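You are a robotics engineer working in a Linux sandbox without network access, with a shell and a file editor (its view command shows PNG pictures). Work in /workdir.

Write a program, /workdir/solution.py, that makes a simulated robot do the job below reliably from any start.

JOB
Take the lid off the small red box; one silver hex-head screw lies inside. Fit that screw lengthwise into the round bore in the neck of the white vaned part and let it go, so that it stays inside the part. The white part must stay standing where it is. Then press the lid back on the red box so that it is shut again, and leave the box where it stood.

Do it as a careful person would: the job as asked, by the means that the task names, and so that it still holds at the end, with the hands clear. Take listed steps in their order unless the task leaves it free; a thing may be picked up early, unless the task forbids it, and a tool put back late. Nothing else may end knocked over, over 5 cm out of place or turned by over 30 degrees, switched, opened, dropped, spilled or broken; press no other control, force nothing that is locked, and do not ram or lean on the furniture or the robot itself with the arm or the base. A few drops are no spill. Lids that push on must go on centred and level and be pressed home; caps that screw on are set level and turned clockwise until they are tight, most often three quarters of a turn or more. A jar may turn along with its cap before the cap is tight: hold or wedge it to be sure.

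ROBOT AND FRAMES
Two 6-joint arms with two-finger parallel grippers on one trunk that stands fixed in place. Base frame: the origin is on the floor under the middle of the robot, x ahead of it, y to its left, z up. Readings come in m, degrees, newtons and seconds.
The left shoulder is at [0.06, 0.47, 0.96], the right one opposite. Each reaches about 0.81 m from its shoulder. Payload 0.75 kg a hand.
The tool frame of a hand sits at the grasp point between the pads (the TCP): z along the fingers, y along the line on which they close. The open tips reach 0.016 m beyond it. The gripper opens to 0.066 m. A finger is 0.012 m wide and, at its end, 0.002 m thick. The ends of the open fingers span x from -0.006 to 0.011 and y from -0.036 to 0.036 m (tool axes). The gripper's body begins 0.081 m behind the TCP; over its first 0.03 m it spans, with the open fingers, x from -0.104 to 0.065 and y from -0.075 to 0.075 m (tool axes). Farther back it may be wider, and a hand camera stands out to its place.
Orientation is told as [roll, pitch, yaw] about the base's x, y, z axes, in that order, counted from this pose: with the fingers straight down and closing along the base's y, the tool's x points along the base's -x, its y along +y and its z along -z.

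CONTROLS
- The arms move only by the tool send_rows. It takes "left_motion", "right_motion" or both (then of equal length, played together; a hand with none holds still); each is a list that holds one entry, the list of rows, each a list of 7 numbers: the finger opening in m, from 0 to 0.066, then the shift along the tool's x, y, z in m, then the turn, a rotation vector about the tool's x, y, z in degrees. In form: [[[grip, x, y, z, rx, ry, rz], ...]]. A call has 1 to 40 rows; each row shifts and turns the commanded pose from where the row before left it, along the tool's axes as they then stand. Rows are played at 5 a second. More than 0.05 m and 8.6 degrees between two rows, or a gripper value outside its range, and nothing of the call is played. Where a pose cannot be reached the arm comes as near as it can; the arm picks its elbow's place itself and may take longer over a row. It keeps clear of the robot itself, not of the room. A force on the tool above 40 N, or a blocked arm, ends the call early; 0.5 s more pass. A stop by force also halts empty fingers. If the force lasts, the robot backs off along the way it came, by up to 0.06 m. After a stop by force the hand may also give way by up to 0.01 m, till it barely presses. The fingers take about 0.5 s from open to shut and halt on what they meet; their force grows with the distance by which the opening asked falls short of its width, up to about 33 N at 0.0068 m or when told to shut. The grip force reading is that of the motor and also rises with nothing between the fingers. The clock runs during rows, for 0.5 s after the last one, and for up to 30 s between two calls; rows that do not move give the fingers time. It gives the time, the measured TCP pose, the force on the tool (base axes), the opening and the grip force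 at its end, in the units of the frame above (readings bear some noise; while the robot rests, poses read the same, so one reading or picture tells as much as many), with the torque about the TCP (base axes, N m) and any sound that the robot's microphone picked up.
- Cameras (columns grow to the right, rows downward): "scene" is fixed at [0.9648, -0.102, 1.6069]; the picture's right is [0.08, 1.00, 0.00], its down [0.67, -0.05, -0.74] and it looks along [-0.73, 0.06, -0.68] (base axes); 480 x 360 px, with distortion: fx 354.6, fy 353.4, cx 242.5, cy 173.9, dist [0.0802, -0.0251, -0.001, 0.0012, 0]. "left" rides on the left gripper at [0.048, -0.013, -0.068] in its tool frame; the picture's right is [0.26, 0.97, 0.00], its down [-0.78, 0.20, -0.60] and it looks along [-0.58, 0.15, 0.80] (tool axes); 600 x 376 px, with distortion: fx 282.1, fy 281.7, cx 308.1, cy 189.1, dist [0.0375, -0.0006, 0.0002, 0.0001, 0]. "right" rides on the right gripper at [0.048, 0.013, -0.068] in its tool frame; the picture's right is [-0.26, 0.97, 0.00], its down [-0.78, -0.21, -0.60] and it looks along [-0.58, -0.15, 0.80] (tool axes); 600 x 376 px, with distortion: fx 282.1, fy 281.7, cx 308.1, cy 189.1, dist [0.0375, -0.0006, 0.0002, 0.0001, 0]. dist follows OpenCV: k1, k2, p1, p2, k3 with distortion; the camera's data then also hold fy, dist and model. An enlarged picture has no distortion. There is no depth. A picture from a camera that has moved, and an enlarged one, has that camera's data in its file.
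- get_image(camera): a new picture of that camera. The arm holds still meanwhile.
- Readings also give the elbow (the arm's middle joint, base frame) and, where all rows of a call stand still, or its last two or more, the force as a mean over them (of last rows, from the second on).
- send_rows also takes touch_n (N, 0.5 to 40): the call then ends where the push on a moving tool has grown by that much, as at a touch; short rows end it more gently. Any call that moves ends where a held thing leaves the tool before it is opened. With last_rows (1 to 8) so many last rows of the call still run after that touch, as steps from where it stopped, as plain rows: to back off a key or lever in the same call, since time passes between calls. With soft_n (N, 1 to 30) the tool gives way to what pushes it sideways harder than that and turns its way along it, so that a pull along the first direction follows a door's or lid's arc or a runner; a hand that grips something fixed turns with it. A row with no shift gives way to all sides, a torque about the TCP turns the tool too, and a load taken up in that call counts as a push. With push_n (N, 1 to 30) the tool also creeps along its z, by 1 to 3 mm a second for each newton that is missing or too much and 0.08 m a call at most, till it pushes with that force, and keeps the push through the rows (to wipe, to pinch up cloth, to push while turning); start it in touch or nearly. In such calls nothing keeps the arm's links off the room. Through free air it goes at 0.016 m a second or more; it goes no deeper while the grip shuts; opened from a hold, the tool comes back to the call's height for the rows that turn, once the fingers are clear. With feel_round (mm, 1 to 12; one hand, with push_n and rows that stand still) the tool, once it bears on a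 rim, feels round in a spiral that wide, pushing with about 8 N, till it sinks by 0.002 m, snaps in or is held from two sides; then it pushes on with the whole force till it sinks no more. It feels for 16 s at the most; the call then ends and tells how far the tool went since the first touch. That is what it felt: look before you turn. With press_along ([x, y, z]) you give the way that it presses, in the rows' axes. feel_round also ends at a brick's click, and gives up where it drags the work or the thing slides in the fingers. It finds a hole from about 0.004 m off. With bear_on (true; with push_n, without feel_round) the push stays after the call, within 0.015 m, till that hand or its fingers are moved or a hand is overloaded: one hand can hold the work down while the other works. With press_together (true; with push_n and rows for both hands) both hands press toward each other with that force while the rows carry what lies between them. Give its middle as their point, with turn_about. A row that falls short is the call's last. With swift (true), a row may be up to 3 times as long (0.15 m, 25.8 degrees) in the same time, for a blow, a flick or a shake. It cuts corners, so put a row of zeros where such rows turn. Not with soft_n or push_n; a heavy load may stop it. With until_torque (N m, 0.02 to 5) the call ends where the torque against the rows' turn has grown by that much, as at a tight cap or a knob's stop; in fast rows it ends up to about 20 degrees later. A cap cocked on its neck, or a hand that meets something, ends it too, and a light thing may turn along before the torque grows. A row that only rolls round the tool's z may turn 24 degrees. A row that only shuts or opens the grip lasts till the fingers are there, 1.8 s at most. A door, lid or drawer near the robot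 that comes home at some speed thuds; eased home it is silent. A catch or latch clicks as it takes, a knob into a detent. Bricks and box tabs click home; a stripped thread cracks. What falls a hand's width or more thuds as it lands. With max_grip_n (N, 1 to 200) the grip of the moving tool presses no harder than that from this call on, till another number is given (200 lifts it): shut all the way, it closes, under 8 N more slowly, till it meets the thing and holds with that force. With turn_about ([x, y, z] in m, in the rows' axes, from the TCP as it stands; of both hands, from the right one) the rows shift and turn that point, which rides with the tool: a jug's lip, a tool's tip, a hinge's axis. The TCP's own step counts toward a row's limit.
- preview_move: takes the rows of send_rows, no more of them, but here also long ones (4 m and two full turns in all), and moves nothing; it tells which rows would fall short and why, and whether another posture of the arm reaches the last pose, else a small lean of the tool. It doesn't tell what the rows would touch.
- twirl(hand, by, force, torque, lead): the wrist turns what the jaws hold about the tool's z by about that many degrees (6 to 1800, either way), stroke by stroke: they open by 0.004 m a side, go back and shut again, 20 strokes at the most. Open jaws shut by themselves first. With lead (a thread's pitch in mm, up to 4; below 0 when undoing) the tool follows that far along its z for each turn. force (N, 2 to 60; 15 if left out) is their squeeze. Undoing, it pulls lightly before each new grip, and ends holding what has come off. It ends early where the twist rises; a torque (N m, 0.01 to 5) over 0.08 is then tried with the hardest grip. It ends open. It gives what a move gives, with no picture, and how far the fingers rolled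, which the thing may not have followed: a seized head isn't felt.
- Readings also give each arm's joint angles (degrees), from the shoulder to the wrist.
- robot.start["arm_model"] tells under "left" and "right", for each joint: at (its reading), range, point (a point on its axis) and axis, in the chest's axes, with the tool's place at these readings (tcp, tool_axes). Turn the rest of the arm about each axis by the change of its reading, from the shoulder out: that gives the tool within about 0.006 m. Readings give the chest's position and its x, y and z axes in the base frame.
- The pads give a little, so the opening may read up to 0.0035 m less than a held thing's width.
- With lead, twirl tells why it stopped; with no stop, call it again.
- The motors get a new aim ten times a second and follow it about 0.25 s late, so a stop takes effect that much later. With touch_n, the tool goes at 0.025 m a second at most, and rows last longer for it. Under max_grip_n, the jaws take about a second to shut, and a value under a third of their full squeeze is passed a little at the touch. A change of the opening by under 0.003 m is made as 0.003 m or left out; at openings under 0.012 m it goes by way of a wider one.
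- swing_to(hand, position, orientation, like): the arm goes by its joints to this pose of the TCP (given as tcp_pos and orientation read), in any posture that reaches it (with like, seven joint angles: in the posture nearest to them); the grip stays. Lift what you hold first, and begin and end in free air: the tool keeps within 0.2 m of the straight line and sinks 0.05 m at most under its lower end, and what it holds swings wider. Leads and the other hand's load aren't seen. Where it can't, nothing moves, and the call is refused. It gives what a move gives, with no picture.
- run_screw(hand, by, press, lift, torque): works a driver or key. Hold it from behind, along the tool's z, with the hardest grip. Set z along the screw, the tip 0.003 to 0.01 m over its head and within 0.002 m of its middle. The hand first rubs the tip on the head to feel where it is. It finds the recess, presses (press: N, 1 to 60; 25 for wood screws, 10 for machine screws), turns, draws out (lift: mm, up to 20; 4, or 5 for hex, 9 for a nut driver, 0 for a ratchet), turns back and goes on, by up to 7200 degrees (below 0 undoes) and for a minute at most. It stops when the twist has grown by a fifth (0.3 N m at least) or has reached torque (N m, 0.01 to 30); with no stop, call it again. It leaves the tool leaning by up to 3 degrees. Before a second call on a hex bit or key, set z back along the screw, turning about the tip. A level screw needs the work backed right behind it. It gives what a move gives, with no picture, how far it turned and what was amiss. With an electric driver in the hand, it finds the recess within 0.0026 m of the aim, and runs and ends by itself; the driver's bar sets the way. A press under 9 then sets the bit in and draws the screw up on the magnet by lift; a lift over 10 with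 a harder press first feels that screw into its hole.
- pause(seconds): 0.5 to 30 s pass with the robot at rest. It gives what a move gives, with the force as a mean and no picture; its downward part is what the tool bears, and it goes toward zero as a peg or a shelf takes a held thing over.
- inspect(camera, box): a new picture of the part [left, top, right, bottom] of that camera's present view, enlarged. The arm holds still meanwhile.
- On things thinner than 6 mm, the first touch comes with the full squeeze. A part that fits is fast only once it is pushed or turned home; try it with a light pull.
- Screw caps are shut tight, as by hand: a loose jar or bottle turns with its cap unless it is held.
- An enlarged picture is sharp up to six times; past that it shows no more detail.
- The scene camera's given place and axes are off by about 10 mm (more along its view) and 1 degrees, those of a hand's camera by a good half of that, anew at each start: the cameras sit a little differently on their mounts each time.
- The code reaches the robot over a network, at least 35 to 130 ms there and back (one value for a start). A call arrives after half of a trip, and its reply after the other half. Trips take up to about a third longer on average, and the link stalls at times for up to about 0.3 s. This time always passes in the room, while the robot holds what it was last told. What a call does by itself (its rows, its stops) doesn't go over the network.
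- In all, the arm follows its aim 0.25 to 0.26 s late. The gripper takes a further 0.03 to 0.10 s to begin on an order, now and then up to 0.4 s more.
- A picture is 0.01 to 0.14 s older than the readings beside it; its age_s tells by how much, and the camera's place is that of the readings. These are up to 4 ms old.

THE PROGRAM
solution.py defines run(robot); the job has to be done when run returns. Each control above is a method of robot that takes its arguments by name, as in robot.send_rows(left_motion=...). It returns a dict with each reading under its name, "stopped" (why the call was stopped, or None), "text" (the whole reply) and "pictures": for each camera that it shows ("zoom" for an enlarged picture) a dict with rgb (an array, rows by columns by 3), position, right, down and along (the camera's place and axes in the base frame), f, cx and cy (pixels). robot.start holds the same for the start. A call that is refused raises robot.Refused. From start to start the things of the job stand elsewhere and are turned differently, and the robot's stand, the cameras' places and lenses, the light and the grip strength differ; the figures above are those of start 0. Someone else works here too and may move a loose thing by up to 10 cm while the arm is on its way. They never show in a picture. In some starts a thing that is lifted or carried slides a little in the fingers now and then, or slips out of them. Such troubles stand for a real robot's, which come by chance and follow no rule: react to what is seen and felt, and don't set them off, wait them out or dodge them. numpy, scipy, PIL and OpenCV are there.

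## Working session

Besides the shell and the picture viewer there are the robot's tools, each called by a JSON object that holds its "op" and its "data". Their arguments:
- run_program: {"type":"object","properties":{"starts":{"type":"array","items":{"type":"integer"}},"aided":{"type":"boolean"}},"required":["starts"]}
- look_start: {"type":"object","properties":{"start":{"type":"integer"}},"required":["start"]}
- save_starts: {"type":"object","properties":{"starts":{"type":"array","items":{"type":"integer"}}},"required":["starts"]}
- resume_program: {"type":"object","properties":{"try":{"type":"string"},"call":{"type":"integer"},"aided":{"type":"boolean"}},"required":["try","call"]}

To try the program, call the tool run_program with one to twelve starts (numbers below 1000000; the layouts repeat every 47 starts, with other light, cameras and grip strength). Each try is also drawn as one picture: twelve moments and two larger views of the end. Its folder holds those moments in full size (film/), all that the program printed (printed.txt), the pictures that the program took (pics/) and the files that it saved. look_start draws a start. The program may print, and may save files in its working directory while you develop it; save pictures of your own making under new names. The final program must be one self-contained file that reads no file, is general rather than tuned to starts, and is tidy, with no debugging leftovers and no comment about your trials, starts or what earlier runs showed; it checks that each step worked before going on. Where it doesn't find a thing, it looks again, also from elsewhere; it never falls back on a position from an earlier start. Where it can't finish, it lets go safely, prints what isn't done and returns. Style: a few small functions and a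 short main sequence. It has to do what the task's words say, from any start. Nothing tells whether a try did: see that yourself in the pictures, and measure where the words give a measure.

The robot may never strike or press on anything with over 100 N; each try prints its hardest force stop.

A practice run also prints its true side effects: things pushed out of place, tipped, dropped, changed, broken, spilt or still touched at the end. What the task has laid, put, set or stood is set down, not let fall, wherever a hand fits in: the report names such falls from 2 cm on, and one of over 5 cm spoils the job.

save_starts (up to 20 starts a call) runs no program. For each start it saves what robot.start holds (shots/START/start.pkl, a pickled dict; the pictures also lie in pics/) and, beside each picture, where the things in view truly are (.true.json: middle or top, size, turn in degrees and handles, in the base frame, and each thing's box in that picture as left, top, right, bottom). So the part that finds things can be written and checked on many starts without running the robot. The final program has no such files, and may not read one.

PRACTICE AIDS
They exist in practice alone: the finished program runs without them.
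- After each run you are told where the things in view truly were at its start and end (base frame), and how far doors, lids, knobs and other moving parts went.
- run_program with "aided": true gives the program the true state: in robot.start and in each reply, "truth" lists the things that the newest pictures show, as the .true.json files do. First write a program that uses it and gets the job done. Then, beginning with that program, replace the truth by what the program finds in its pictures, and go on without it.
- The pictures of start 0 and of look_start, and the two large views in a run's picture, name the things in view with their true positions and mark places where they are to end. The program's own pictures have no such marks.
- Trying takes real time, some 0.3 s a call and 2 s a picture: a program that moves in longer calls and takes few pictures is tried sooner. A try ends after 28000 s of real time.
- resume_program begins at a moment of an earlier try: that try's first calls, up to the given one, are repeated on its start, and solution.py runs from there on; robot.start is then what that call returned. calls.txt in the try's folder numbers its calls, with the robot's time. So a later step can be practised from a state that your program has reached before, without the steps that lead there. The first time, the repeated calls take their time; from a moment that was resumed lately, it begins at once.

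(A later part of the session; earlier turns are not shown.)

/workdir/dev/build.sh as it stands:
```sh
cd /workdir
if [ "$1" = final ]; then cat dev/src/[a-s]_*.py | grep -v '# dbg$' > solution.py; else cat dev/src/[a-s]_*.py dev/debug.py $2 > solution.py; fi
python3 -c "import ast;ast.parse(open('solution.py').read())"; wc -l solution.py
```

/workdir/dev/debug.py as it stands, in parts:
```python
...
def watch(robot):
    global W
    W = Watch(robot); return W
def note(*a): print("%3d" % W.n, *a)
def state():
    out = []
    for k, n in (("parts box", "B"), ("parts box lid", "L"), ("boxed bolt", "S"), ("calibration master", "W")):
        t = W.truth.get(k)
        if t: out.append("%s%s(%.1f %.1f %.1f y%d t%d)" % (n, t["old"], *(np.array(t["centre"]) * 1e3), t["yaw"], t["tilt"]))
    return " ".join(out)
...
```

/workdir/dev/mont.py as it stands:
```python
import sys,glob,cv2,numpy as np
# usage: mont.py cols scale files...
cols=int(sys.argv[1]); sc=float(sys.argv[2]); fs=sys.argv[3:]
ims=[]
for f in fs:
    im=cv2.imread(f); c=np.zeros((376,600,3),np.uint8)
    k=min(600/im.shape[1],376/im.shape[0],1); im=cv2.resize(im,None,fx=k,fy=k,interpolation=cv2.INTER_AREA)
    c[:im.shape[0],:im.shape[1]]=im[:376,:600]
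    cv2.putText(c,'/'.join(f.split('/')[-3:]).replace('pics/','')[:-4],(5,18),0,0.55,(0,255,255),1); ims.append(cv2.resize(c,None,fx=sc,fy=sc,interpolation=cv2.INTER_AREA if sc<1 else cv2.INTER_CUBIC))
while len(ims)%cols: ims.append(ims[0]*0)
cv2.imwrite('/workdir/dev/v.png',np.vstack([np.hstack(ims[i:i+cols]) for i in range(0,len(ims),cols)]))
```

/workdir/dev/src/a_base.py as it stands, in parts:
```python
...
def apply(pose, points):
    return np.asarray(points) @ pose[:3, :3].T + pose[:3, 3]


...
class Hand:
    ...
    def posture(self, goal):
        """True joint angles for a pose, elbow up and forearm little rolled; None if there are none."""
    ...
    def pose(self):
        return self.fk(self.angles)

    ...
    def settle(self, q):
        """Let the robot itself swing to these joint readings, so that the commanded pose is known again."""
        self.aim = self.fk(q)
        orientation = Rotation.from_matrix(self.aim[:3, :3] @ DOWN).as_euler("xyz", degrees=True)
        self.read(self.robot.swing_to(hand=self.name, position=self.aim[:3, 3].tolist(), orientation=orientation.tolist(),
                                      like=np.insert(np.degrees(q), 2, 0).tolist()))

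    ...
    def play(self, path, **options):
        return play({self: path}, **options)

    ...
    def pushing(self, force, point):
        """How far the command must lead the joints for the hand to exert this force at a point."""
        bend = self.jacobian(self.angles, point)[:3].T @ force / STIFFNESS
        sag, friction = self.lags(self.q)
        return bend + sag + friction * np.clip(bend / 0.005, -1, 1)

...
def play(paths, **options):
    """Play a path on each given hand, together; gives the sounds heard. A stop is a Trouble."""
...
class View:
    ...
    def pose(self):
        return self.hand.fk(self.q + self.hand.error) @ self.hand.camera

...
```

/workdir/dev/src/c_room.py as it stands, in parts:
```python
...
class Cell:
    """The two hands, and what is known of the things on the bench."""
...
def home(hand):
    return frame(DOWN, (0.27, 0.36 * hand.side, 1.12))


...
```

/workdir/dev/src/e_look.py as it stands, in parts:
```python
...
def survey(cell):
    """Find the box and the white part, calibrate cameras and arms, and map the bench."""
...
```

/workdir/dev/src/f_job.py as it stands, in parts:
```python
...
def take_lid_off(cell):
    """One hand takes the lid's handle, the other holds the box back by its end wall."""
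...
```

{"op": "resume_program", "data": {"try": "045_start1", "call": 71, "aided": true}}

```text
start 1: the program ran to its end; ended at 199 s after 12 calls; force stops 0; side effects: red box/cap is still touched; picture: runs/066_start1/film.png
truly, at the start (base frame, m): parts box middle [0.38, -0.11, 0.802], turned -90.0 degrees; calibration master middle [0.433, 0.131, 0.86], turned 160.0 degrees; parts box lid middle [0.38, -0.11, 0.835], turned -90.0 degrees; wing nut middle [0.32, 0.24, 0.79], turned -90.0 degrees; swirler casting middle [0.56, -0.135, 0.86], turned 170.0 degrees; swirler casting middle [0.57, 0.005, 0.86], turned -170.0 degrees
truly, at the end (base frame, m): parts box middle [0.384, -0.117, 0.802], turned -88.0 degrees; calibration master middle [0.433, 0.131, 0.86], turned 160.0 degrees; parts box lid middle [0.385, -0.106, 0.847], turned -85.0 degrees; swirler casting middle [0.56, -0.135, 0.86], turned 170.0 degrees; swirler casting middle [0.57, 0.005, 0.86], turned -170.0 degrees; wing nut middle [0.32, 0.24, 0.79], turned -90.0 degrees; blue component rack middle [0.735, -0.185, 0.83], turned -90.0 degrees; swirler casting middle [0.735, -0.308, 0.864], turned 180.0 degrees
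 l (0, 0, 0) r (0, 0, 2) |L [ 0.5 -0.1  0.9] [-0.5 14.8 -5.6] |R [ 0.7 -0.4  0.2] [ 4.5 -8.1 -5.3] w0.0 g21 box(387 -111 805 y-89 t1) lid(387 -111 838 y-89 t1) [] 
 l (0, 0, 0) r (0, 0, 2) |L [ 0.7 -0.6  1.5] [ 1.1 12.1 -6.2] |R [ 1.4 -0.7  0.6] [  0.8 -14.1  -8.7] w0.0 g21 box(388 -111 805 y-89 t1) lid(387 -111 838 y-89 t1) [] 
 l (0, 0, 0) r (0, 0, 2) |L [ 1.  -0.6  2.2] [ 0.2 11.8 -7.6] |R [ 1.3 -0.9  1. ] [  0.3 -15.4  -9.3] w0.0 g20 box(388 -111 806 y-89 t1) lid(387 -111 838 y-89 t1) [] 
 l (0, 0, 0) r (0, 0, 2) |L [ 1.1 -0.8  2.6] [ 0.4 10.8 -6. ] |R [ 1.  -1.   1.4] [  0.5 -11.6  -9.9] w0.0 g21 box(387 -112 806 y-89 t1) lid(387 -111 839 y-89 t1) [] 
 l (0, 0, 0) r (0, 0, 2) |L [ 1.1 -1.   3. ] [ 0.8 10.9 -6.4] |R [ 0.8 -1.2  3. ] [ -0.5 -13.9 -11.8] w0.0 g20 box(387 -112 808 y-89 t1) lid(387 -112 840 y-89 t1) [] 
 l (0, 0, 0) r (0, 0, 2) |L [ 1.2 -1.2  3.3] [ 2.4 10.5 -6. ] |R [ 0.9 -1.3  5.6] [ -0.8 -12.1 -10.9] w0.0 g20 box(387 -112 810 y-89 t1) lid(387 -112 843 y-89 t1) [] 
 l (0, 0, 0) r (0, 0, 2) |L [-2.  -4.3  4.3] [-1.4  7.8 -7.8] |R [ 1.   4.5 17. ] [ 5.2 -4.6 -4. ] w0.0 g21 box(384 -117 802 y-88 t0) lid(386 -106 847 y-85 t14) ['heard: pop']
```

```bash
cd /workdir; ls runs/066_start1/pics/*.png; python3 dev/mont.py 3 1.0 runs/066_start1/pics/*.png
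```

```text
runs/066_start1/pics/095_left.png
runs/066_start1/pics/099_left.png
runs/066_start1/pics/102_left.png
runs/066_start1/pics/103_zoom.png
runs/066_start1/pics/105_left.png
```

View /workdir/dev/v.png

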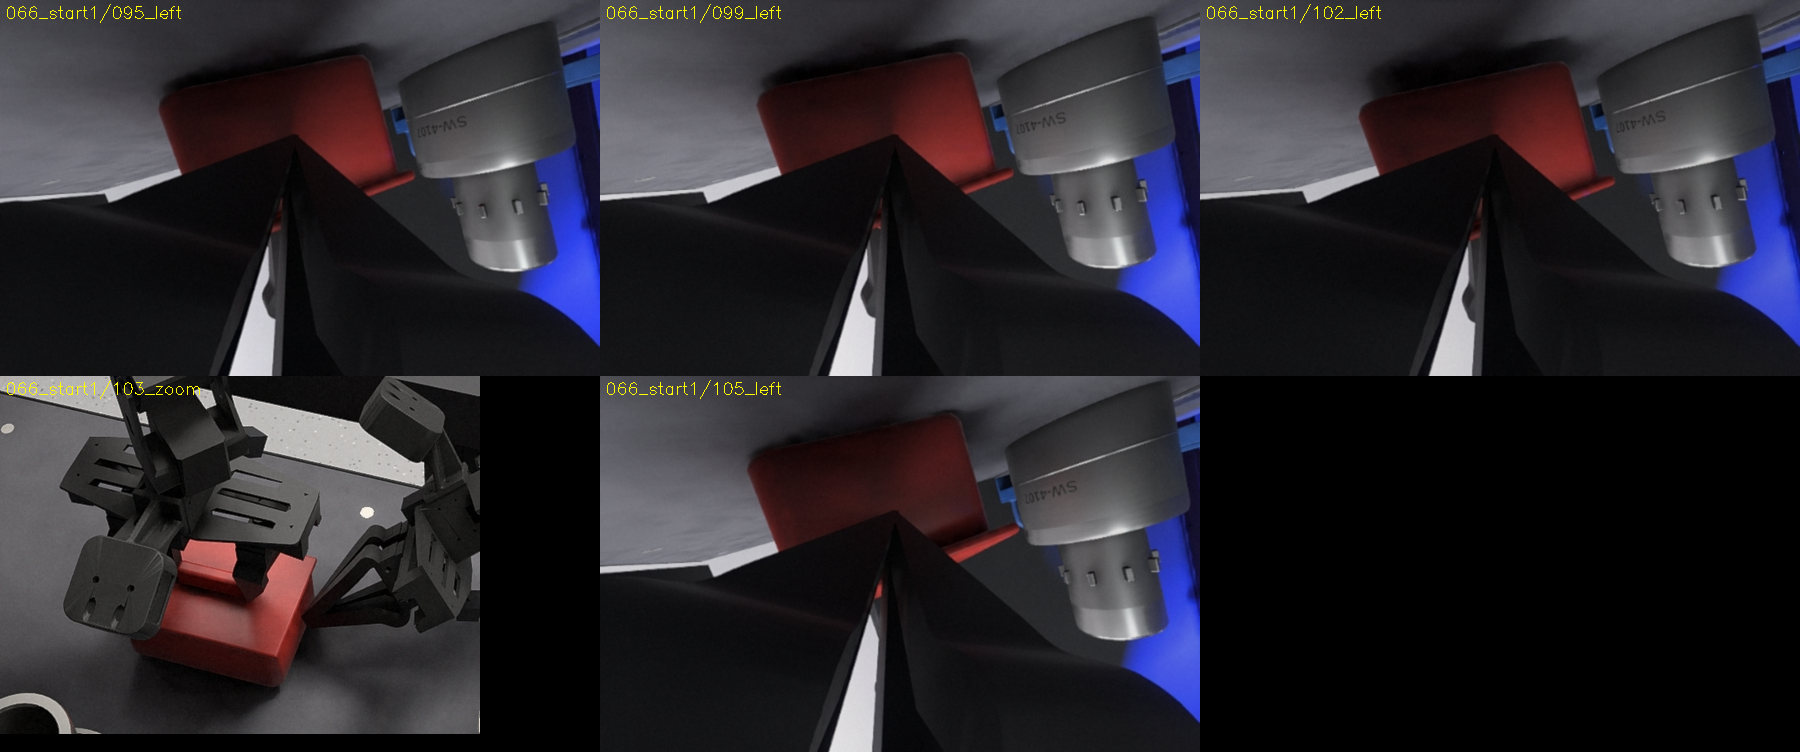

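```bash
cd /workdir; cat > dev/t.py <<'E'
class Done(Exception): pass
def pull_apart(A, B, inward):
    rest={h:h.q for h in (A,B)}; point=apply(B.pose,TIP); a1=A.pose
    note('contact',state())
    for push,lift in ((3,0),(5,0),(7,0),(8,1),(8,2),(8,3),(9,4),(9,5),(10,6),(10,7),(11,8),(12,9),(13,10),(14,11)):
        force=push*inward-lift*Z
        heard=play({h:np.linspace(h.command,rest[h]+h.pushing(s*force,point),3)[1:] for h,s in ((A,-1),(B,1))})
        note(push,lift,heard,(apply(B.pose,TIP)-point)*1e3,(A.pose-a1)[:3,3]*1e3,round(A.width*1e3,1),state()[:72])
        if 'pop' in heard or A.pose[2,3]-a1[2,3]>0.012: break
    raise Done
def run(robot):
    robot = watch(robot)
    cell = Cell(robot)
    for hand in cell.hands:
        hand.settle(hand.posture(home(hand)))
    survey(cell)
    for i in range(3):
        try: take_lid_off(cell)
        except Trouble as t: print('T',t)
        except Done: return
E
bash dev/build.sh dbg dev/t.py
```

```text
1258 solution.py
```

{"op": "run_program", "data": {"starts": [0,2,3,4,5,6], "aided": true}}

```text
start 0: the program ran to its end; ended at 199 s after 69 calls; force stops 0; side effects: red box/cap is still touched; picture: runs/067_start0/film.png
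truly, at the start (base frame, m): parts box middle [0.43, 0.073, 0.802], turned -90.0 degrees; calibration master middle [0.367, 0.327, 0.86], turned 79.0 degrees; parts box lid middle [0.43, 0.073, 0.835], turned -90.0 degrees; wing nut middle [0.37, 0.423, 0.79], turned -90.0 degrees
truly, at the end (base frame, m): parts box middle [0.457, 0.08, 0.802], turned -91.0 degrees; calibration master middle [0.367, 0.327, 0.86], turned 79.0 degrees; parts box lid middle [0.458, 0.069, 0.845], turned -92.0 degrees; swirler casting middle [0.62, 0.055, 0.86], turned -170.0 degrees; swirler casting middle [0.61, -0.085, 0.86], turned 170.0 degrees; blue component rack middle [0.785, -0.135, 0.83], turned -90.0 degrees; wing nut middle [0.37, 0.423, 0.79], turned -90.0 degrees
 47 calibrated 9 1.19 [ 0.9 -0.7  0.1 -1.8  0.3  2.4] [-2.  -0.5  0.1  3.2  3.6  0.3]
 47    mouth [363.8 327.3 941.5] 0.35 0.82
 47 plan left [0. 0.] 0 [ 38.6  46.5  87.5 -86.  -43.5  89.3]
 49   located box left [-22.8  -1.6] 1.1 [-0.2 -0.1  0.1  3.8  2.9  0. ] ('off', array([-21.9,  -2.5]))
 54   at handle [ 1.3 -0.8  3.4]
 56   gripped 0.0488 B(430.0 69.0 803.0 y-90 t0) L(430.0 69.0 836.0 y-90 t0) W(367.0 327.0 860.0 y79 t0)
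 63   located box right [17.4 -1.6] -2.3 [-0.2  0.4  0.5  0.3 -0.3  0.9] ('off', array([-4.7,  0.5]))
 68 contact B(458.0 76.0 807.0 y-91 t1) L(457.0 76.0 840.0 y-91 t1) W(367.0 327.0 860.0 y79 t0)
   TEXT 69 heard: pop
 69 3 0 heard: pop [0.3 2.1 3. ] [ 4.5 -1.6  9.3] 48.8 B(457.0 80.0 802.0 y-91 t0) L(458.0 69.0 845.0 y-92 t2) W(367.0 327.0 86

start 2: the program ran to its end; ended at 213 s after 79 calls; force stops 0; side effects: red box was pushed out of place; red box is still touched; red box/cap is still touched; picture: runs/067_start2/film.png
truly, at the start (base frame, m): parts box middle [0.43, 0.11, 0.802], turned -90.0 degrees; calibration master middle [0.466, 0.252, 0.86], turned -6.0 degrees; green data cable middle [0.604, 0.341, 1.241]; data plug middle [0.6, 0.276, 1.226], turned -120.0 degrees; grey trigger cable middle [0.604, 0.332, 1.27]; black link cable middle [0.657, 0.439, 1.161]; trigger plug middle [0.609, 0.281, 1.268], turned -120.0 degrees; camera box data socket middle [0.629, 0.259, 1.226], slid to -0.0 (shut 0.0, open 0.0); camera box trigger socket middle [0.637, 0.265, 1.268], slid to 0.0 (shut 0.0, open 0.0); wing nut middle [0.37, 0.46, 0.79], turned -90.0 degrees; black scanner lead middle [0.712, 0.497, 0.937]; spray can button middle [0.605, 0.665, 0.927], slid to -0.0 (shut 0.0, open 0.004); scanner box middle [0.755, 0.292, 1.23], turned -120.0 degrees; parts box lid middle [0.43, 0.11, 0.835], turned -90.0 degrees; matting spray can middle [0.605, 0.665, 0.848], turned -90.0 degrees
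truly, at the end (base frame, m): parts box middle [0.442, 0.1, 0.816], turned -90.0 degrees; calibration master middle [0.466, 0.252, 0.86], turned -6.0 degrees; parts box lid middle [0.441, 0.098, 0.849], turned -90.0 degrees; swirler casting middle [0.62, 0.005, 0.86], turned -170.0 degrees; swirler casting middle [0.61, -0.135, 0.86], turned 170.0 degrees; wing nut middle [0.37, 0.46, 0.79], turned -90.0 degrees; blue component rack middle [0.785, -0.185, 0.83], turned -90.0 degrees; data plug middle [0.6, 0.276, 1.226], turned -120.0 degrees; camera box data socket middle [0.629, 0.259, 1.226], slid to -0.0 (shut 0.0, open 0.0)
truly, parts that move: camera box data socket slides from 0 (shut) to 0 (open) mm: -0 at the start, -0 to -0 on the way, -0 at the end; camera box trigger socket slides from 0 (shut) to 0 (open) mm: 0 at the start, 0 to 0 on the way, 0 at the end; spray can button slides from 0 (shut) to 4 (open) mm: -0 at the start, -0 to -0 on the way, -0 at the end
 46 calibrated 9 1.35 [-1.6 -1.   0.8  4.1 -1.9  2.4] [-1.1 -0.2  0.5  0.1  1.1 -1.7]
 46    mouth [465.1 251.1 940.7] 0.35 0.91
 46 plan left [0. 0.] 0 [ 41.5  50.5  78.9 -89.2 -41.2  96.1]
 48    no mouth 0.08
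 50    mouth [468.1 252.  939.9] 0.47 0.76
 52   located box left [-1.1 -2.8] 0.3 [ 0.1  0.2 -0.   0.5 -0.3 -0. ] ('off', array([ 4.4, -4.5]))
 57   at handle [-0.7 -1.9  1.3]
 59   gripped 0.0488 B(430.0 107.0 803.0 y-90 t0) L(430.0 107.0 835.0 y-90 t0) W(466.0 252.0 860.0 y-6 t0)
 62   located box right [-9.   0.9] -2.9 [-0.1  0.8  0.3  0.6 -1.7  2. ] ('off', array([-4.6, -0.6]))
 67 contact B(435.0 111.0 803.0 y-90 t1) L(435.0 111.0 836.0 y-90 t1) W(466.0 252.0 860.0 y-6 t0)
 68 3 0  [ 0.8 -0.6  0.3] [4.2 4.  0.9] 48.8 B(434.0 111.0 803.0 y-90 t0) L(434.0 111.0 836.0 y-90 t0) W(466.0 252.0 
 69 5 0  [ 3.6 -1.7  1.6] [5.3 2.9 2.3] 48.8 B(436.0 110.0 805.0 y-90 t1) L(435.0 110.0 837.0 y-90 t1) W(466.0 252.0 
 70 7 0  [ 5.7 -2.7  2.5] [6.3 2.  2.7] 48.8 B(437.0 108.0 805.0 y-90 t1) L(436.0 109.0 838.0 y-90 t1) W(466.0 252.0 
 71 8 1  [ 7.1 -2.9  3.3] [7.3 1.9 3. ] 48.8 B(438.0 108.0 805.0 y-90 t1) L(437.0 108.0 838.0 y-90 t1) W(466.0 252.0 
 72 8 2  [ 7.  -3.5  2.7] [8.  1.2 3.8] 48.8 B(439.0 108.0 806.0 y-90 t1) L(438.0 108.0 839.0 y-90 t1) W(466.0 252.0 
 73 8 3  [ 7.2 -4.2 -0.8] [8.6 0.7 5.1] 48.8 B(440.0 107.0 807.0 y-90 t2) L(439.0 107.0 840.0 y-90 t2) W(466.0 252.0 
 74 9 4  [ 6.  -5.4 -6.3] [ 8.6 -0.2  5.5] 48.8 B(440.0 106.0 808.0 y-90 t2) L(439.0 106.0 841.0 y-90 t2) W(466.0 252.0 
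 75 9 5  [ 5.9 -6.3 -9.8] [ 8.5 -1.   6. ] 48.8 B(439.0 105.0 809.0 y-90 t2) L(438.0 105.0 841.0 y-90 t2) W(466.0 252.0 
 76 10 6  [  6.   -7.4 -13.5] [ 8.7 -2.3  7.2] 48.8 B(440.0 104.0 809.0 y-90 t2) L(439.0 104.0 842.0 y-90 t2) W(466.0 252.0 
 77 10 7  [  5.7  -8.4 -16.3] [ 9.6 -3.4  9.6] 49.2 B(441.0 103.0 811.0 y-90 t2) L(440.0 103.0 844.0 y-90 t2) W(466.0 252.0 
 78 11 8  [  4.8  -9.3 -19.5] [10.1 -4.9 10.8] 49.2 B(442.0 102.0 812.0 y-90 t2) L(440.0 101.0 845.0 y-90 t2) W(466.0 252.0 
 79 12 9  [  3.6 -10.6 -22.9] [10.7 -7.7 16. ] 50.0 B(442.0 100.0 816.0 y-90 t4) L(441.0 98.0 849.0 y-90 t4) W(466.0 252.0 8

start 3: the program ran to its end; ended at 204 s after 82 calls; force stops 0; side effects: red box was pushed out of place; red box is still touched; red box/cap is still touched; picture: runs/067_start3/film.png
truly, at the start (base frame, m): parts box middle [0.48, -0.289, 0.802], turned -90.0 degrees; calibration master middle [0.512, 0.006, 0.86], turned -34.0 degrees; parts box lid middle [0.48, -0.289, 0.835], turned -90.0 degrees; green data cable middle [0.654, 0.291, 1.241]; grey trigger cable middle [0.654, 0.282, 1.27]; data plug middle [0.65, 0.226, 1.226], turned -120.0 degrees; trigger plug middle [0.659, 0.231, 1.268], turned -120.0 degrees
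truly, at the end (base frame, m): parts box middle [0.44, -0.222, 0.815], turned -88.0 degrees; calibration master middle [0.512, 0.006, 0.86], turned -34.0 degrees; parts box lid middle [0.438, -0.218, 0.848], turned -88.0 degrees; wing nut middle [0.42, 0.061, 0.79], turned -90.0 degrees; swirler casting middle [0.66, -0.185, 0.86], turned 170.0 degrees; swirler casting middle [0.67, -0.045, 0.86], turned -170.0 degrees; blue component rack middle [0.835, -0.235, 0.83], turned -90.0 degrees; swirler casting middle [0.835, -0.358, 0.864], turned 180.0 degrees
truly, parts that move: camera box data socket slides from 0 (shut) to 0 (open) mm: -0 at the start, -0 to -0 on the way, -0 at the end; camera box trigger socket slides from 0 (shut) to 0 (open) mm: 0 at the start, 0 to 0 on the way, 0 at the end
 47 calibrated 9 1.3 [-1.6 -0.3 -0.1  4.1  0.9 -1.9] [-1.3 -0.9  0.6  0.6 -0.3 -1.4]
 47    mouth [518.   -3.1 945.8] 0.55 0.86
 47 plan right [-0.1  0.1] -1 [ 56.2  63.9  45.3  41.6  24.  -85.8]
 49   located box right [-6.5 -0.3] -0.9 [-0.1  0.1  0.2  0.7  0.4 -0. ] ('off', array([-1.2, -7. ]))
 54   at handle [-0.1  0.5  1.3]
 56   gripped 0.049 B(481.0 -288.0 802.0 y-90 t0) L(481.0 -288.0 835.0 y-90 t0) W(512.0 6.0 860.0 y-34 t0)
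 63    mouth [513.5   3.1 940.8] 0.32 0.77
 65   located box left [5.7 3.4] 2.3 [-0.2 -0.2  0.4  0.2  0.8  0.6] ('off', array([ 1.9, -5.2]))
 70 contact B(431.0 -231.0 803.0 y-89 t0) L(431.0 -231.0 836.0 y-89 t0) W(512.0 6.0 860.0 y-34 t0)
 71 3 0  [5.4 0.2 6. ] [ 4.3 -2.8  0.1] 49.0 B(432.0 -231.0 803.0 y-89 t0) L(432.0 -231.0 836.0 y-89 t0) W(512.0 6.0 
 72 5 0  [8.9 0.7 8. ] [ 5.3 -2.5  0.1] 49.0 B(433.0 -230.0 803.0 y-89 t0) L(433.0 -230.0 836.0 y-89 t0) W(512.0 6.0 
 73 7 0  [9.5 0.9 8.5] [ 5.3 -2.2  0.3] 49.0 B(433.0 -230.0 803.0 y-89 t0) L(433.0 -230.0 836.0 y-89 t0) W(512.0 6.0 
 74 8 1  [11.8  1.2  9.2] [ 6.5 -1.5  0.8] 49.0 B(435.0 -230.0 804.0 y-89 t1) L(434.0 -230.0 836.0 y-89 t1) W(512.0 6.0 
 75 8 2  [12.   1.8  8.6] [ 6.9 -1.5  2.7] 49.0 B(435.0 -229.0 805.0 y-90 t1) L(435.0 -229.0 838.0 y-89 t1) W(512.0 6.0 
 76 8 3  [ 6.8  2.7 -2. ] [ 7.3 -1.   3.3] 49.0 B(436.0 -229.0 806.0 y-89 t1) L(435.0 -229.0 839.0 y-89 t1) W(512.0 6.0 
 77 9 4  [ 5.1  4.1 -8.4] [7.  0.9 5.3] 49.0 B(436.0 -227.0 808.0 y-89 t1) L(435.0 -227.0 841.0 y-89 t1) W(512.0 6.0 
 78 9 5  [  0.5   6.2 -16.5] [6.3 2.8 6.2] 49.0 B(435.0 -225.0 809.0 y-89 t1) L(434.0 -225.0 842.0 y-89 t1) W(512.0 6.0 
 79 10 6  [ -0.3   6.2 -19.5] [7.5 3.8 7.3] 49.3 B(437.0 -224.0 809.0 y-89 t2) L(436.0 -224.0 842.0 y-89 t2) W(512.0 6.0 
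 80 10 7  [ -2.4   6.4 -21.6] [7.6 4.6 7.8] 49.3 B(437.0 -224.0 810.0 y-89 t2) L(436.0 -223.0 842.0 y-89 t2) W(512.0 6.0 
 81 11 8  [ -2.4   6.6 -22.2] [ 8.6  6.8 10.8] 49.9 B(438.0 -223.0 812.0 y-89 t4) L(436.0 -221.0 845.0 y-89 t4) W(512.0 6.0 
 82 12 9  [ -4.3   5.6 -22.5] [10.   9.6 16.3] 50.9 B(440.0 -222.0 815.0 y-88 t8) L(438.0 -218.0 848.0 y-88 t8) W(512.0 6.0

start 4: the program crashed; ended at 123 s after 39 calls; force stops 0; side effects: none; picture: runs/067_start4/film.png
truly, at the start (base frame, m): parts box middle [0.43, -0.064, 0.802], turned -90.0 degrees; calibration master middle [0.486, 0.24, 0.86], turned 27.0 degrees; parts box lid middle [0.43, -0.064, 0.835], turned -90.0 degrees; wing nut middle [0.37, 0.286, 0.79], turned -90.0 degrees; data plug middle [0.6, 0.326, 1.226], turned -120.0 degrees; swirler casting middle [0.61, -0.085, 0.86], turned 170.0 degrees; green data cable middle [0.604, 0.391, 1.241]
truly, at the end (base frame, m): parts box middle [0.43, -0.064, 0.802], turned -90.0 degrees; calibration master middle [0.486, 0.24, 0.86], turned 27.0 degrees; parts box lid middle [0.43, -0.064, 0.835], turned -90.0 degrees; swirler casting middle [0.61, -0.085, 0.86], turned 170.0 degrees; data plug middle [0.6, 0.326, 1.226], turned -120.0 degrees; green data cable middle [0.604, 0.391, 1.241]; wing nut middle [0.37, 0.286, 0.79], turned -90.0 degrees; swirler casting middle [0.785, -0.258, 0.864], turned 180.0 degrees; swirler casting middle [0.62, 0.055, 0.86], turned -170.0 degrees; blue component rack middle [0.785, -0.135, 0.83], turned -90.0 degrees
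   TEXT 39 the right forearm leant on something, up to 42 N
   TEXT 39 hardest press of base, trunk or arm so far: 36 N
   TEXT 39 stops so far: 1
   TEXT 39 stopped in row 33 (right hand): the arm was blocked (forearm on something outside); the commanded pose is now the measured one
Traceback (most recent call last):
  File "solution.py", line 1254, in run
    survey(cell)
    ~~~~~~^^^^^^
  File "solution.py", line 912, in survey
    box, more = calibrate_arms(cell, seen[0]) if seen else (None, [])
                ~~~~~~~~~~~~~~^^^^^^^^^^^^^^^
  File "solution.py", line 887, in calibrate_arms
    travel(cell, hand, posture)
    ~~~~~~^^^^^^^^^^^^^^^^^^^^^
  File "solution.py", line 703, in travel
    return hand.swing(goal)
           ~~~~~~~~~~^^^^^^
  File "solution.py", line 228, in swing
    self.play(path[1:])
    ~~~~~~~~~^^^^^^^^^^
  File "solution.py", line 203, in play
    return play({self: path}, **options)
  File "solution.py", line 261, in play
    raise Trouble(reply["stopped"])
<run_path>.Trouble: stopped in row 33 (right hand): the arm was blocked (forearm on something outside); the commanded pose is now the measured one

start 5: the program ran to its end; ended at 211 s after 78 calls; force stops 0; side effects: red box tipped; red box was pushed out of place; red box/cap is still touched; picture: runs/067_start5/film.png
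truly, at the start (base frame, m): parts box middle [0.43, 0.116, 0.802], turned -90.0 degrees; calibration master middle [0.376, 0.307, 0.86], turned 61.0 degrees; data plug middle [0.6, 0.326, 1.226], turned -120.0 degrees; trigger plug middle [0.609, 0.331, 1.268], turned -120.0 degrees; camera box data socket middle [0.629, 0.309, 1.226], slid to -0.0 (shut 0.0, open 0.0); camera box trigger socket middle [0.637, 0.315, 1.268], slid to 0.0 (shut 0.0, open 0.0); wing nut middle [0.37, 0.466, 0.79], turned -90.0 degrees; parts box lid middle [0.43, 0.116, 0.835], turned -90.0 degrees; scanner box middle [0.755, 0.342, 1.23], turned -120.0 degrees; black scanner lead middle [0.712, 0.547, 0.937]; batch card middle [0.6, -0.67, 0.891], turned -85.0 degrees
truly, at the end (base frame, m): parts box middle [0.445, 0.108, 0.815], turned -90.0 degrees; calibration master middle [0.376, 0.307, 0.86], turned 61.0 degrees; parts box lid middle [0.444, 0.104, 0.847], turned -90.0 degrees; swirler casting middle [0.62, 0.055, 0.86], turned -170.0 degrees; swirler casting middle [0.61, -0.085, 0.86], turned 170.0 degrees; blue component rack middle [0.785, -0.135, 0.83], turned -90.0 degrees
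truly, parts that move: camera box data socket slides from 0 (shut) to 0 (open) mm: -0 at the start, -0 to -0 on the way, -0 at the end; camera box trigger socket slides from 0 (shut) to 0 (open) mm: 0 at the start, 0 to 0 on the way, 0 at the end
 46 calibrated 10 1.3 [-2.8 -0.6  0.6  2.9  0.   0.1] [ 2.2  0.5 -0.8 -4.  -4.  -0.5]
 46    mouth [377.6 314.1 939.3] 0.29 0.99
 46 plan left [0. 0.] 1 [ 42.1  53.6  72.3  86.4  41.9 -78.6]
 48    mouth [377.9 315.5 938.6] 0.25 0.72
 50   located box left [-2.3 -1.5] 0.3 [ 0.1 -0.1  0.   0.7  0.2  0. ] ('off', array([7. , 7.3]))
 54   at handle [ 1.1 -1.   1.4]
 56   gripped 0.0488 B(431.0 114.0 803.0 y-90 t0) L(431.0 114.0 836.0 y-90 t0) W(376.0 307.0 860.0 y61 t0)
 59   located box right [-1.3  0.5] -0.5 [-0.  -0.3  0.5 -0.2  0.1  0.9] ('off', array([3.7, 9.8]))
 64 contact B(436.0 119.0 804.0 y-90 t1) L(435.0 119.0 837.0 y-90 t1) W(376.0 307.0 860.0 y61 t0)
 65 3 0  [1.1 0.  0.5] [4.4 4.  2.3] 48.8 B(436.0 119.0 805.0 y-90 t1) L(436.0 118.0 838.0 y-90 t1) W(376.0 307.0 
 66 5 0  [ 3.2 -2.   0.4] [6.3 2.6 3.5] 48.8 B(438.0 117.0 806.0 y-90 t1) L(437.0 117.0 839.0 y-90 t1) W(376.0 307.0 
 67 7 0  [ 5.2 -2.5  1.4] [8.4 2.2 3.7] 48.8 B(440.0 116.0 806.0 y-90 t1) L(439.0 116.0 839.0 y-90 t1) W(376.0 307.0 
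 68 8 1  [ 4.9 -2.6  1.5] [9.  1.8 3.8] 48.8 B(441.0 116.0 806.0 y-89 t1) L(440.0 116.0 839.0 y-89 t1) W(376.0 307.0 
 69 8 2  [ 5.6 -3.1  2. ] [9.2 1.9 4.2] 48.8 B(441.0 116.0 807.0 y-89 t1) L(440.0 116.0 840.0 y-89 t1) W(376.0 307.0 
 70 8 3  [ 5.3 -3.9 -2.9] [9.2 1.5 4.7] 48.8 B(441.0 115.0 807.0 y-89 t1) L(440.0 115.0 840.0 y-89 t1) W(376.0 307.0 
 71 9 4  [ 4. -5. -9.] [10.6  0.5  6.7] 48.8 B(443.0 114.0 809.0 y-89 t2) L(442.0 114.0 842.0 y-89 t2) W(376.0 307.0 
 72 9 5  [  2.9  -6.4 -12.3] [11.2 -0.4  7.3] 48.8 B(444.0 113.0 810.0 y-89 t2) L(443.0 114.0 843.0 y-89 t2) W(376.0 307.0 
 73 10 6  [  2.5  -7.1 -14.6] [11.7 -0.9  7.9] 48.8 B(444.0 112.0 810.0 y-89 t2) L(443.0 113.0 843.0 y-89 t2) W(376.0 307.0 
 74 10 7  [  1.3  -8.4 -19.1] [11.4 -1.7  8.5] 48.8 B(443.0 111.0 811.0 y-89 t2) L(442.0 112.0 844.0 y-89 t2) W(376.0 307.0 
 75 11 8  [  0.7  -9.4 -22.2] [11.9 -3.7  9.7] 49.0 B(444.0 110.0 811.0 y-90 t2) L(443.0 110.0 844.0 y-90 t2) W(376.0 307.0 
 76 12 9  [  0.4  -9.4 -23. ] [12.  -4.2 10.2] 49.0 B(445.0 110.0 812.0 y-90 t2) L(443.0 109.0 844.0 y-90 t2) W(376.0 307.0 
 77 13 10  [ -1.   -9.6 -23.6] [12.2 -5.6 11.6] 49.2 B(445.0 109.0 812.0 y-90 t3) L(444.0 108.0 845.0 y-90 t3) W(376.0 307.0 
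 78 14 11  [ -2.5  -8.9 -25.4] [13.4 -9.3 16. ] 50.6 B(445.0 108.0 815.0 y-90 t7) L(444.0 104.0 847.0 y-90 t7) W(376.0 307.0

start 6: the program ran to its end; ended at 220 s after 75 calls; force stops 0; side effects: red box/cap is still touched; picture: runs/067_start6/film.png
truly, at the start (base frame, m): parts box middle [0.43, -0.024, 0.802], turned -90.0 degrees; calibration master middle [0.465, 0.121, 0.86], turned -125.0 degrees; parts box lid middle [0.43, -0.024, 0.835], turned -90.0 degrees; data plug middle [0.6, 0.176, 1.226], turned -120.0 degrees; green data cable middle [0.604, 0.241, 1.241]; wing nut middle [0.37, 0.326, 0.79], turned -90.0 degrees; swirler casting middle [0.62, -0.095, 0.86], turned -170.0 degrees
truly, at the end (base frame, m): parts box middle [0.441, -0.016, 0.802], turned -91.0 degrees; boxed bolt middle [0.441, -0.002, 0.793], turned -91.0 degrees; calibration master middle [0.522, 0.101, 0.86], turned -122.0 degrees; parts box lid middle [0.437, -0.038, 0.849], turned -90.0 degrees; swirler casting middle [0.62, -0.095, 0.86], turned -170.0 degrees; swirler casting middle [0.61, -0.235, 0.86], turned 170.0 degrees; wing nut middle [0.37, 0.326, 0.79], turned -90.0 degrees; blue component rack middle [0.785, -0.285, 0.83], turned -90.0 degrees
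truly, parts that move: spray can button slides from 0 (shut) to 4 (open) mm: -0 at the start, -0 to -0 on the way, -0 at the end
 45 calibrated 10 1.55 [ 0.7  0.1  0.4 -3.4 -2.5 -2.6] [-0.7 -0.  -0.3  1.  -0.3 -3.1]
 45    mouth [469.1 124.1 939.3] 0.38 0.92
 45 plan left [0. 0.] 0 [ 28.2  40.7 100.7 -87.2 -50.9  79.8]
 47    no mouth 0.13
 49    mouth [526.9 105.9 940.2] 0.58 0.93
T the white part has been moved
 49 plan left [0. 0.] 0 [ 28.2  40.7 100.7 -87.2 -50.9  79.8]
 51    mouth [527.8 104.7 939.3] 0.58 0.93
 53   located box left [2.9 0.3] -0.6 [ 0.1  0.1 -0.1 -0.6 -0.2  0. ] ('off', array([10. ,  2.5]))
 58   at handle [ 1.7 -0.8  1.4]
 60   gripped 0.049 B(432.0 -26.0 803.0 y-90 t0) L(432.0 -26.0 836.0 y-90 t0) W(522.0 101.0 860.0 y-122 t0)
 63   located box right [-1.4 -0.6] -0.6 [-0.  -0.1  0.4 -0.1  0.   1.3] ('off', array([5.6, 4. ]))
   TEXT 68 heard: pop
 68 contact B(438.0 -20.0 803.0 y-90 t0) L(438.0 -21.0 837.0 y-89 t0) W(522.0 101.0 860.0 y-122 t0)
 69 3 0  [ 0.4 -0.9  0.2] [6.2 4.2 2.3] 49.0 B(439.0 -20.0 803.0 y-90 t1) L(439.0 -22.0 838.0 y-89 t0) W(522.0 101.0 
 70 5 0  [ 3.1 -2.6  1.5] [7.5 2.2 4.4] 49.0 B(440.0 -22.0 804.0 y-91 t2) L(440.0 -24.0 840.0 y-90 t1) W(522.0 101.0 
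 71 7 0  [ 4.5 -2.6  2.7] [7.8 1.9 4.8] 49.0 B(440.0 -22.0 804.0 y-91 t2) L(440.0 -25.0 840.0 y-90 t1) W(522.0 101.0 
 72 8 1  [3.7 0.3 4.8] [ 6.  -2.7  8. ] 49.0 B(441.0 -16.0 802.0 y-91 t0) L(439.0 -29.0 843.0 y-90 t2) W(522.0 101.0 
 73 8 2  [4.1 0.1 5.1] [ 6.4 -2.9  8.4] 49.0 B(441.0 -16.0 802.0 y-91 t0) L(439.0 -30.0 844.0 y-90 t2) W(522.0 101.0 
 74 8 3  [2.7 0.2 1.7] [ 5.9 -6.7 10.2] 49.0 B(441.0 -16.0 802.0 y-91 t0) L(438.0 -34.0 846.0 y-90 t2) W(522.0 101.0 
 75 9 4  [ 1.1  0.3 -1.9] [  4.7 -10.5  13.9] 49.0 B(441.0 -16.0 802.0 y-91 t0) L(437.0 -38.0 849.0 y-90 t3) W(522.0 101.0
```

```bash
cd /workdir; cat > dev/x1.py <<'E'
import numpy as np
from scipy.spatial.transform import Rotation as Rot
np.set_printoptions(precision=1, suppress=True, linewidth=220)
class X:
    def __init__(s, robot):
        s.robot=robot; S=s.S=dict(robot.start)
        s.A='left' if S['left_width']>0.03 else 'right'; s.B='left' if s.A=='right' else 'right'
        s.sg=np.sign(S[s.B+'_tcp_pos'][1]-S[s.A+'_tcp_pos'][1])   # from A toward B
        s.g={'left':0.0,'right':0.0}; s.p0={h:np.array(S[h+'_tcp_pos']) for h in s.g}; s.popped=False; s.k=0
    def R(s,h): return Rot.from_euler('xyz',s.S[h+'_orientation'],degrees=True).as_matrix()@np.diag([-1,1,-1.])
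    def go(s,a=(0,0,0),b=(0,0,0),ar=(0,0,0),br=(0,0,0),n=1,pad=0,show=True,**k):
        "a,b: (x, toward the other, up) in mm"
        m={}
        for h,d,w,sg in ((s.A,a,ar,s.sg),(s.B,b,br,-s.sg)):
            R=s.R(h); d=np.array(d)*[1,sg,1]; m[h+'_motion']=[[[s.g[h],*(R.T@d/1e3/n).tolist(),*(R.T@np.array(w)/n).tolist()]]*n+[[s.g[h]]+[0.]*6]*pad]
        S=s.S=s.robot.send_rows(**m,**k); s.k+=1
        T=' '.join('%s(%d %d %d y%d t%d)'%(t['name'][-3],*np.round(np.array(t['centre'])*1e3),t['yaw'],t['tilt']) for t in S.get('truth',[]) if 'parts box' in t['name'])
        H=' '.join(l for l in S['text'].splitlines() if 'heard' in l); s.popped|='pop' in H
        if show or H: print(s.k,a,b,'A',(S[s.A+'_tcp_pos']-s.p0[s.A])*1e3*[1,s.sg,1],'B',(S[s.B+'_tcp_pos']-s.p0[s.B])*1e3*[1,-s.sg,1],T,H,S['stopped'] or '')
        return s.popped or S['stopped']
E
cat > dev/mk1.sh <<'E'
mk () { cat dev/x1.py > solution.py; printf 'def run(robot):\n    x=X(robot)\n%s\n' "$1" >> solution.py; }
E
. dev/mk1.sh; mk "    for i in range(14):
        if x.go(a=(0,1,0),show=i%2): break"
```

```text
(no output)
```

{"op": "resume_program", "data": {"try": "067_start2", "call": 67, "aided": true}}

```text
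start 2: the program ran to its end; ended at 212 s after 14 calls; force stops 0; side effects: red box is still touched; red box/cap is still touched; picture: runs/068_start2/film.png
truly, at the start (base frame, m): parts box middle [0.43, 0.11, 0.802], turned -90.0 degrees; calibration master middle [0.466, 0.252, 0.86], turned -6.0 degrees; green data cable middle [0.604, 0.341, 1.241]; data plug middle [0.6, 0.276, 1.226], turned -120.0 degrees; grey trigger cable middle [0.604, 0.332, 1.27]; black link cable middle [0.657, 0.439, 1.161]; trigger plug middle [0.609, 0.281, 1.268], turned -120.0 degrees; camera box data socket middle [0.629, 0.259, 1.226], slid to -0.0 (shut 0.0, open 0.0); camera box trigger socket middle [0.637, 0.265, 1.268], slid to 0.0 (shut 0.0, open 0.0); wing nut middle [0.37, 0.46, 0.79], turned -90.0 degrees; black scanner lead middle [0.712, 0.497, 0.937]; spray can button middle [0.605, 0.665, 0.927], slid to -0.0 (shut 0.0, open 0.004); scanner box middle [0.755, 0.292, 1.23], turned -120.0 degrees; parts box lid middle [0.43, 0.11, 0.835], turned -90.0 degrees; matting spray can middle [0.605, 0.665, 0.848], turned -90.0 degrees
truly, at the end (base frame, m): parts box middle [0.44, 0.11, 0.806], turned -90.0 degrees; calibration master middle [0.466, 0.252, 0.86], turned -6.0 degrees; parts box lid middle [0.44, 0.109, 0.839], turned -90.0 degrees; swirler casting middle [0.62, 0.005, 0.86], turned -170.0 degrees; swirler casting middle [0.61, -0.135, 0.86], turned 170.0 degrees; wing nut middle [0.37, 0.46, 0.79], turned -90.0 degrees; blue component rack middle [0.785, -0.185, 0.83], turned -90.0 degrees; data plug middle [0.6, 0.276, 1.226], turned -120.0 degrees; camera box data socket middle [0.629, 0.259, 1.226], slid to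 -0.0 (shut 0.0, open 0.0)
truly, parts that move: camera box data socket slides from 0 (shut) to 0 (open) mm: -0 at the start, -0 to -0 on the way, -0 at the end; camera box trigger socket slides from 0 (shut) to 0 (open) mm: 0 at the start, 0 to 0 on the way, 0 at the end; spray can button slides from 0 (shut) to 4 (open) mm: -0 at the start, -0 to -0 on the way, -0 at the end
2 (0, 1, 0) (0, 0, 0) A [-0.6 -0.6  0.4] B [-1.2  0.7  0.2] b(434 112 803 y-90 t1) l(434 112 836 y-90 t1)  
4 (0, 1, 0) (0, 0, 0) A [ 0.2 -0.7  1.6] B [-1.5  0.7  0.3] b(435 112 805 y-90 t1) l(435 112 838 y-90 t1)  
6 (0, 1, 0) (0, 0, 0) A [ 1.5 -0.4  3.2] B [-1.7  0.4  0.4] b(436 112 806 y-90 t1) l(436 112 839 y-90 t1)  
8 (0, 1, 0) (0, 0, 0) A [2.4 0.2 4. ] B [-1.5  0.   0.5] b(437 112 807 y-90 t1) l(437 111 840 y-90 t1)  
10 (0, 1, 0) (0, 0, 0) A [3.4 0.7 4.3] B [-0.9 -0.5  0.5] b(438 111 807 y-90 t1) l(438 110 840 y-90 t1)  
12 (0, 1, 0) (0, 0, 0) A [4.7 1.9 3.3] B [ 0.  -1.3  0.6] b(439 110 806 y-90 t1) l(439 110 839 y-90 t1)  
14 (0, 1, 0) (0, 0, 0) A [5.3 2.5 3.3] B [ 0.3 -1.7  0.9] b(440 110 806 y-90 t1) l(440 109 839 y-90 t1)
```

{"op": "resume_program", "data": {"try": "067_start5", "call": 64, "aided": true}}

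```text
start 5: the program ran to its end; ended at 208 s after 14 calls; force stops 0; side effects: red box is still touched; red box/cap is still touched; picture: runs/069_start5/film.png
truly, at the start (base frame, m): parts box middle [0.43, 0.116, 0.802], turned -90.0 degrees; calibration master middle [0.376, 0.307, 0.86], turned 61.0 degrees; data plug middle [0.6, 0.326, 1.226], turned -120.0 degrees; trigger plug middle [0.609, 0.331, 1.268], turned -120.0 degrees; camera box data socket middle [0.629, 0.309, 1.226], slid to -0.0 (shut 0.0, open 0.0); camera box trigger socket middle [0.637, 0.315, 1.268], slid to 0.0 (shut 0.0, open 0.0); wing nut middle [0.37, 0.466, 0.79], turned -90.0 degrees; parts box lid middle [0.43, 0.116, 0.835], turned -90.0 degrees; scanner box middle [0.755, 0.342, 1.23], turned -120.0 degrees; black scanner lead middle [0.712, 0.547, 0.937]; batch card middle [0.6, -0.67, 0.891], turned -85.0 degrees
truly, at the end (base frame, m): parts box middle [0.442, 0.118, 0.806], turned -89.0 degrees; calibration master middle [0.376, 0.307, 0.86], turned 61.0 degrees; parts box lid middle [0.441, 0.117, 0.839], turned -89.0 degrees; swirler casting middle [0.62, 0.055, 0.86], turned -170.0 degrees; swirler casting middle [0.61, -0.085, 0.86], turned 170.0 degrees; wing nut middle [0.37, 0.466, 0.79], turned -90.0 degrees; blue component rack middle [0.785, -0.135, 0.83], turned -90.0 degrees
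truly, parts that move: camera box data socket slides from 0 (shut) to 0 (open) mm: -0 at the start, -0 to -0 on the way, -0 at the end; camera box trigger socket slides from 0 (shut) to 0 (open) mm: 0 at the start, 0 to 0 on the way, 0 at the end; spray can button slides from 0 (shut) to 4 (open) mm: -0 at the start, -0 to -0 on the way, -0 at the end
2 (0, 1, 0) (0, 0, 0) A [ 0.  -0.4  0. ] B [-0.1  0.5  0.2] b(436 120 804 y-90 t1) l(435 119 837 y-90 t1)  
4 (0, 1, 0) (0, 0, 0) A [ 0.1 -0.7  1. ] B [-0.3  1.   0.2] b(436 120 805 y-90 t1) l(435 120 838 y-90 t1)  
6 (0, 1, 0) (0, 0, 0) A [ 1.6 -0.5  3.3] B [-0.2  1.   0. ] b(437 120 807 y-90 t1) l(437 119 840 y-90 t1)  
8 (0, 1, 0) (0, 0, 0) A [3.2 0.4 2.5] B [ 0.7  0.  -0.1] b(439 119 806 y-90 t1) l(438 119 839 y-90 t1)  
10 (0, 1, 0) (0, 0, 0) A [4.2 1.  2.9] B [ 1.5 -0.7 -0.2] b(440 119 806 y-89 t1) l(440 118 839 y-89 t1)  
12 (0, 1, 0) (0, 0, 0) A [4.7 1.6 2.5] B [ 2.2 -1.3 -0.5] b(441 118 806 y-89 t1) l(440 118 839 y-89 t1)  
14 (0, 1, 0) (0, 0, 0) A [5.9 2.3 2.5] B [ 3.  -1.9 -0.9] b(442 118 806 y-89 t1) l(441 117 839 y-89 t1)
```

{"op": "resume_program", "data": {"try": "067_start3", "call": 70, "aided": true}}

```text
start 3: the program ran to its end; ended at 203 s after 14 calls; force stops 0; side effects: red box was pushed out of place; red box is still touched; red box/cap is still touched; picture: runs/070_start3/film.png
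truly, at the start (base frame, m): parts box middle [0.48, -0.289, 0.802], turned -90.0 degrees; calibration master middle [0.512, 0.006, 0.86], turned -34.0 degrees; parts box lid middle [0.48, -0.289, 0.835], turned -90.0 degrees; green data cable middle [0.654, 0.291, 1.241]; grey trigger cable middle [0.654, 0.282, 1.27]; data plug middle [0.65, 0.226, 1.226], turned -120.0 degrees; trigger plug middle [0.659, 0.231, 1.268], turned -120.0 degrees
truly, at the end (base frame, m): parts box middle [0.437, -0.231, 0.804], turned -89.0 degrees; calibration master middle [0.512, 0.006, 0.86], turned -34.0 degrees; parts box lid middle [0.437, -0.23, 0.836], turned -89.0 degrees; wing nut middle [0.42, 0.061, 0.79], turned -90.0 degrees; swirler casting middle [0.66, -0.185, 0.86], turned 170.0 degrees; swirler casting middle [0.67, -0.045, 0.86], turned -170.0 degrees; blue component rack middle [0.835, -0.235, 0.83], turned -90.0 degrees; swirler casting middle [0.835, -0.358, 0.864], turned 180.0 degrees
truly, parts that move: camera box data socket slides from 0 (shut) to 0 (open) mm: -0 at the start, -0 to -0 on the way, -0 at the end; camera box trigger socket slides from 0 (shut) to 0 (open) mm: 0 at the start, 0 to 0 on the way, 0 at the end
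2 (0, 1, 0) (0, 0, 0) A [ 0.2 -0.6  0.2] B [-0.3  0.9  1.5] b(432 -232 803 y-89 t0) l(432 -231 836 y-89 t1)  
4 (0, 1, 0) (0, 0, 0) A [ 0.4 -0.8  0.3] B [-0.4  1.1  2.2] b(432 -232 803 y-89 t1) l(432 -232 836 y-89 t1)  
6 (0, 1, 0) (0, 0, 0) A [ 0.7 -1.   0.1] B [-0.6  1.1  2.7] b(432 -232 803 y-89 t1) l(432 -232 836 y-89 t1)  
8 (0, 1, 0) (0, 0, 0) A [ 2.  -0.9  0.5] B [-0.5  1.2  3.2] b(434 -232 803 y-89 t1) l(434 -232 836 y-89 t1)  
10 (0, 1, 0) (0, 0, 0) A [ 2.7 -0.7  0.6] B [0.1 1.  3.6] b(434 -232 803 y-89 t1) l(434 -231 836 y-89 t1)  
12 (0, 1, 0) (0, 0, 0) A [ 3.7 -0.2  0.6] B [1.2 0.7 4.2] b(435 -232 803 y-89 t1) l(435 -231 836 y-89 t1)  
14 (0, 1, 0) (0, 0, 0) A [4.9 0.6 0.8] B [ 2.3 -0.   4.5] b(437 -231 804 y-89 t1) l(437 -230 836 y-89 t1)
```

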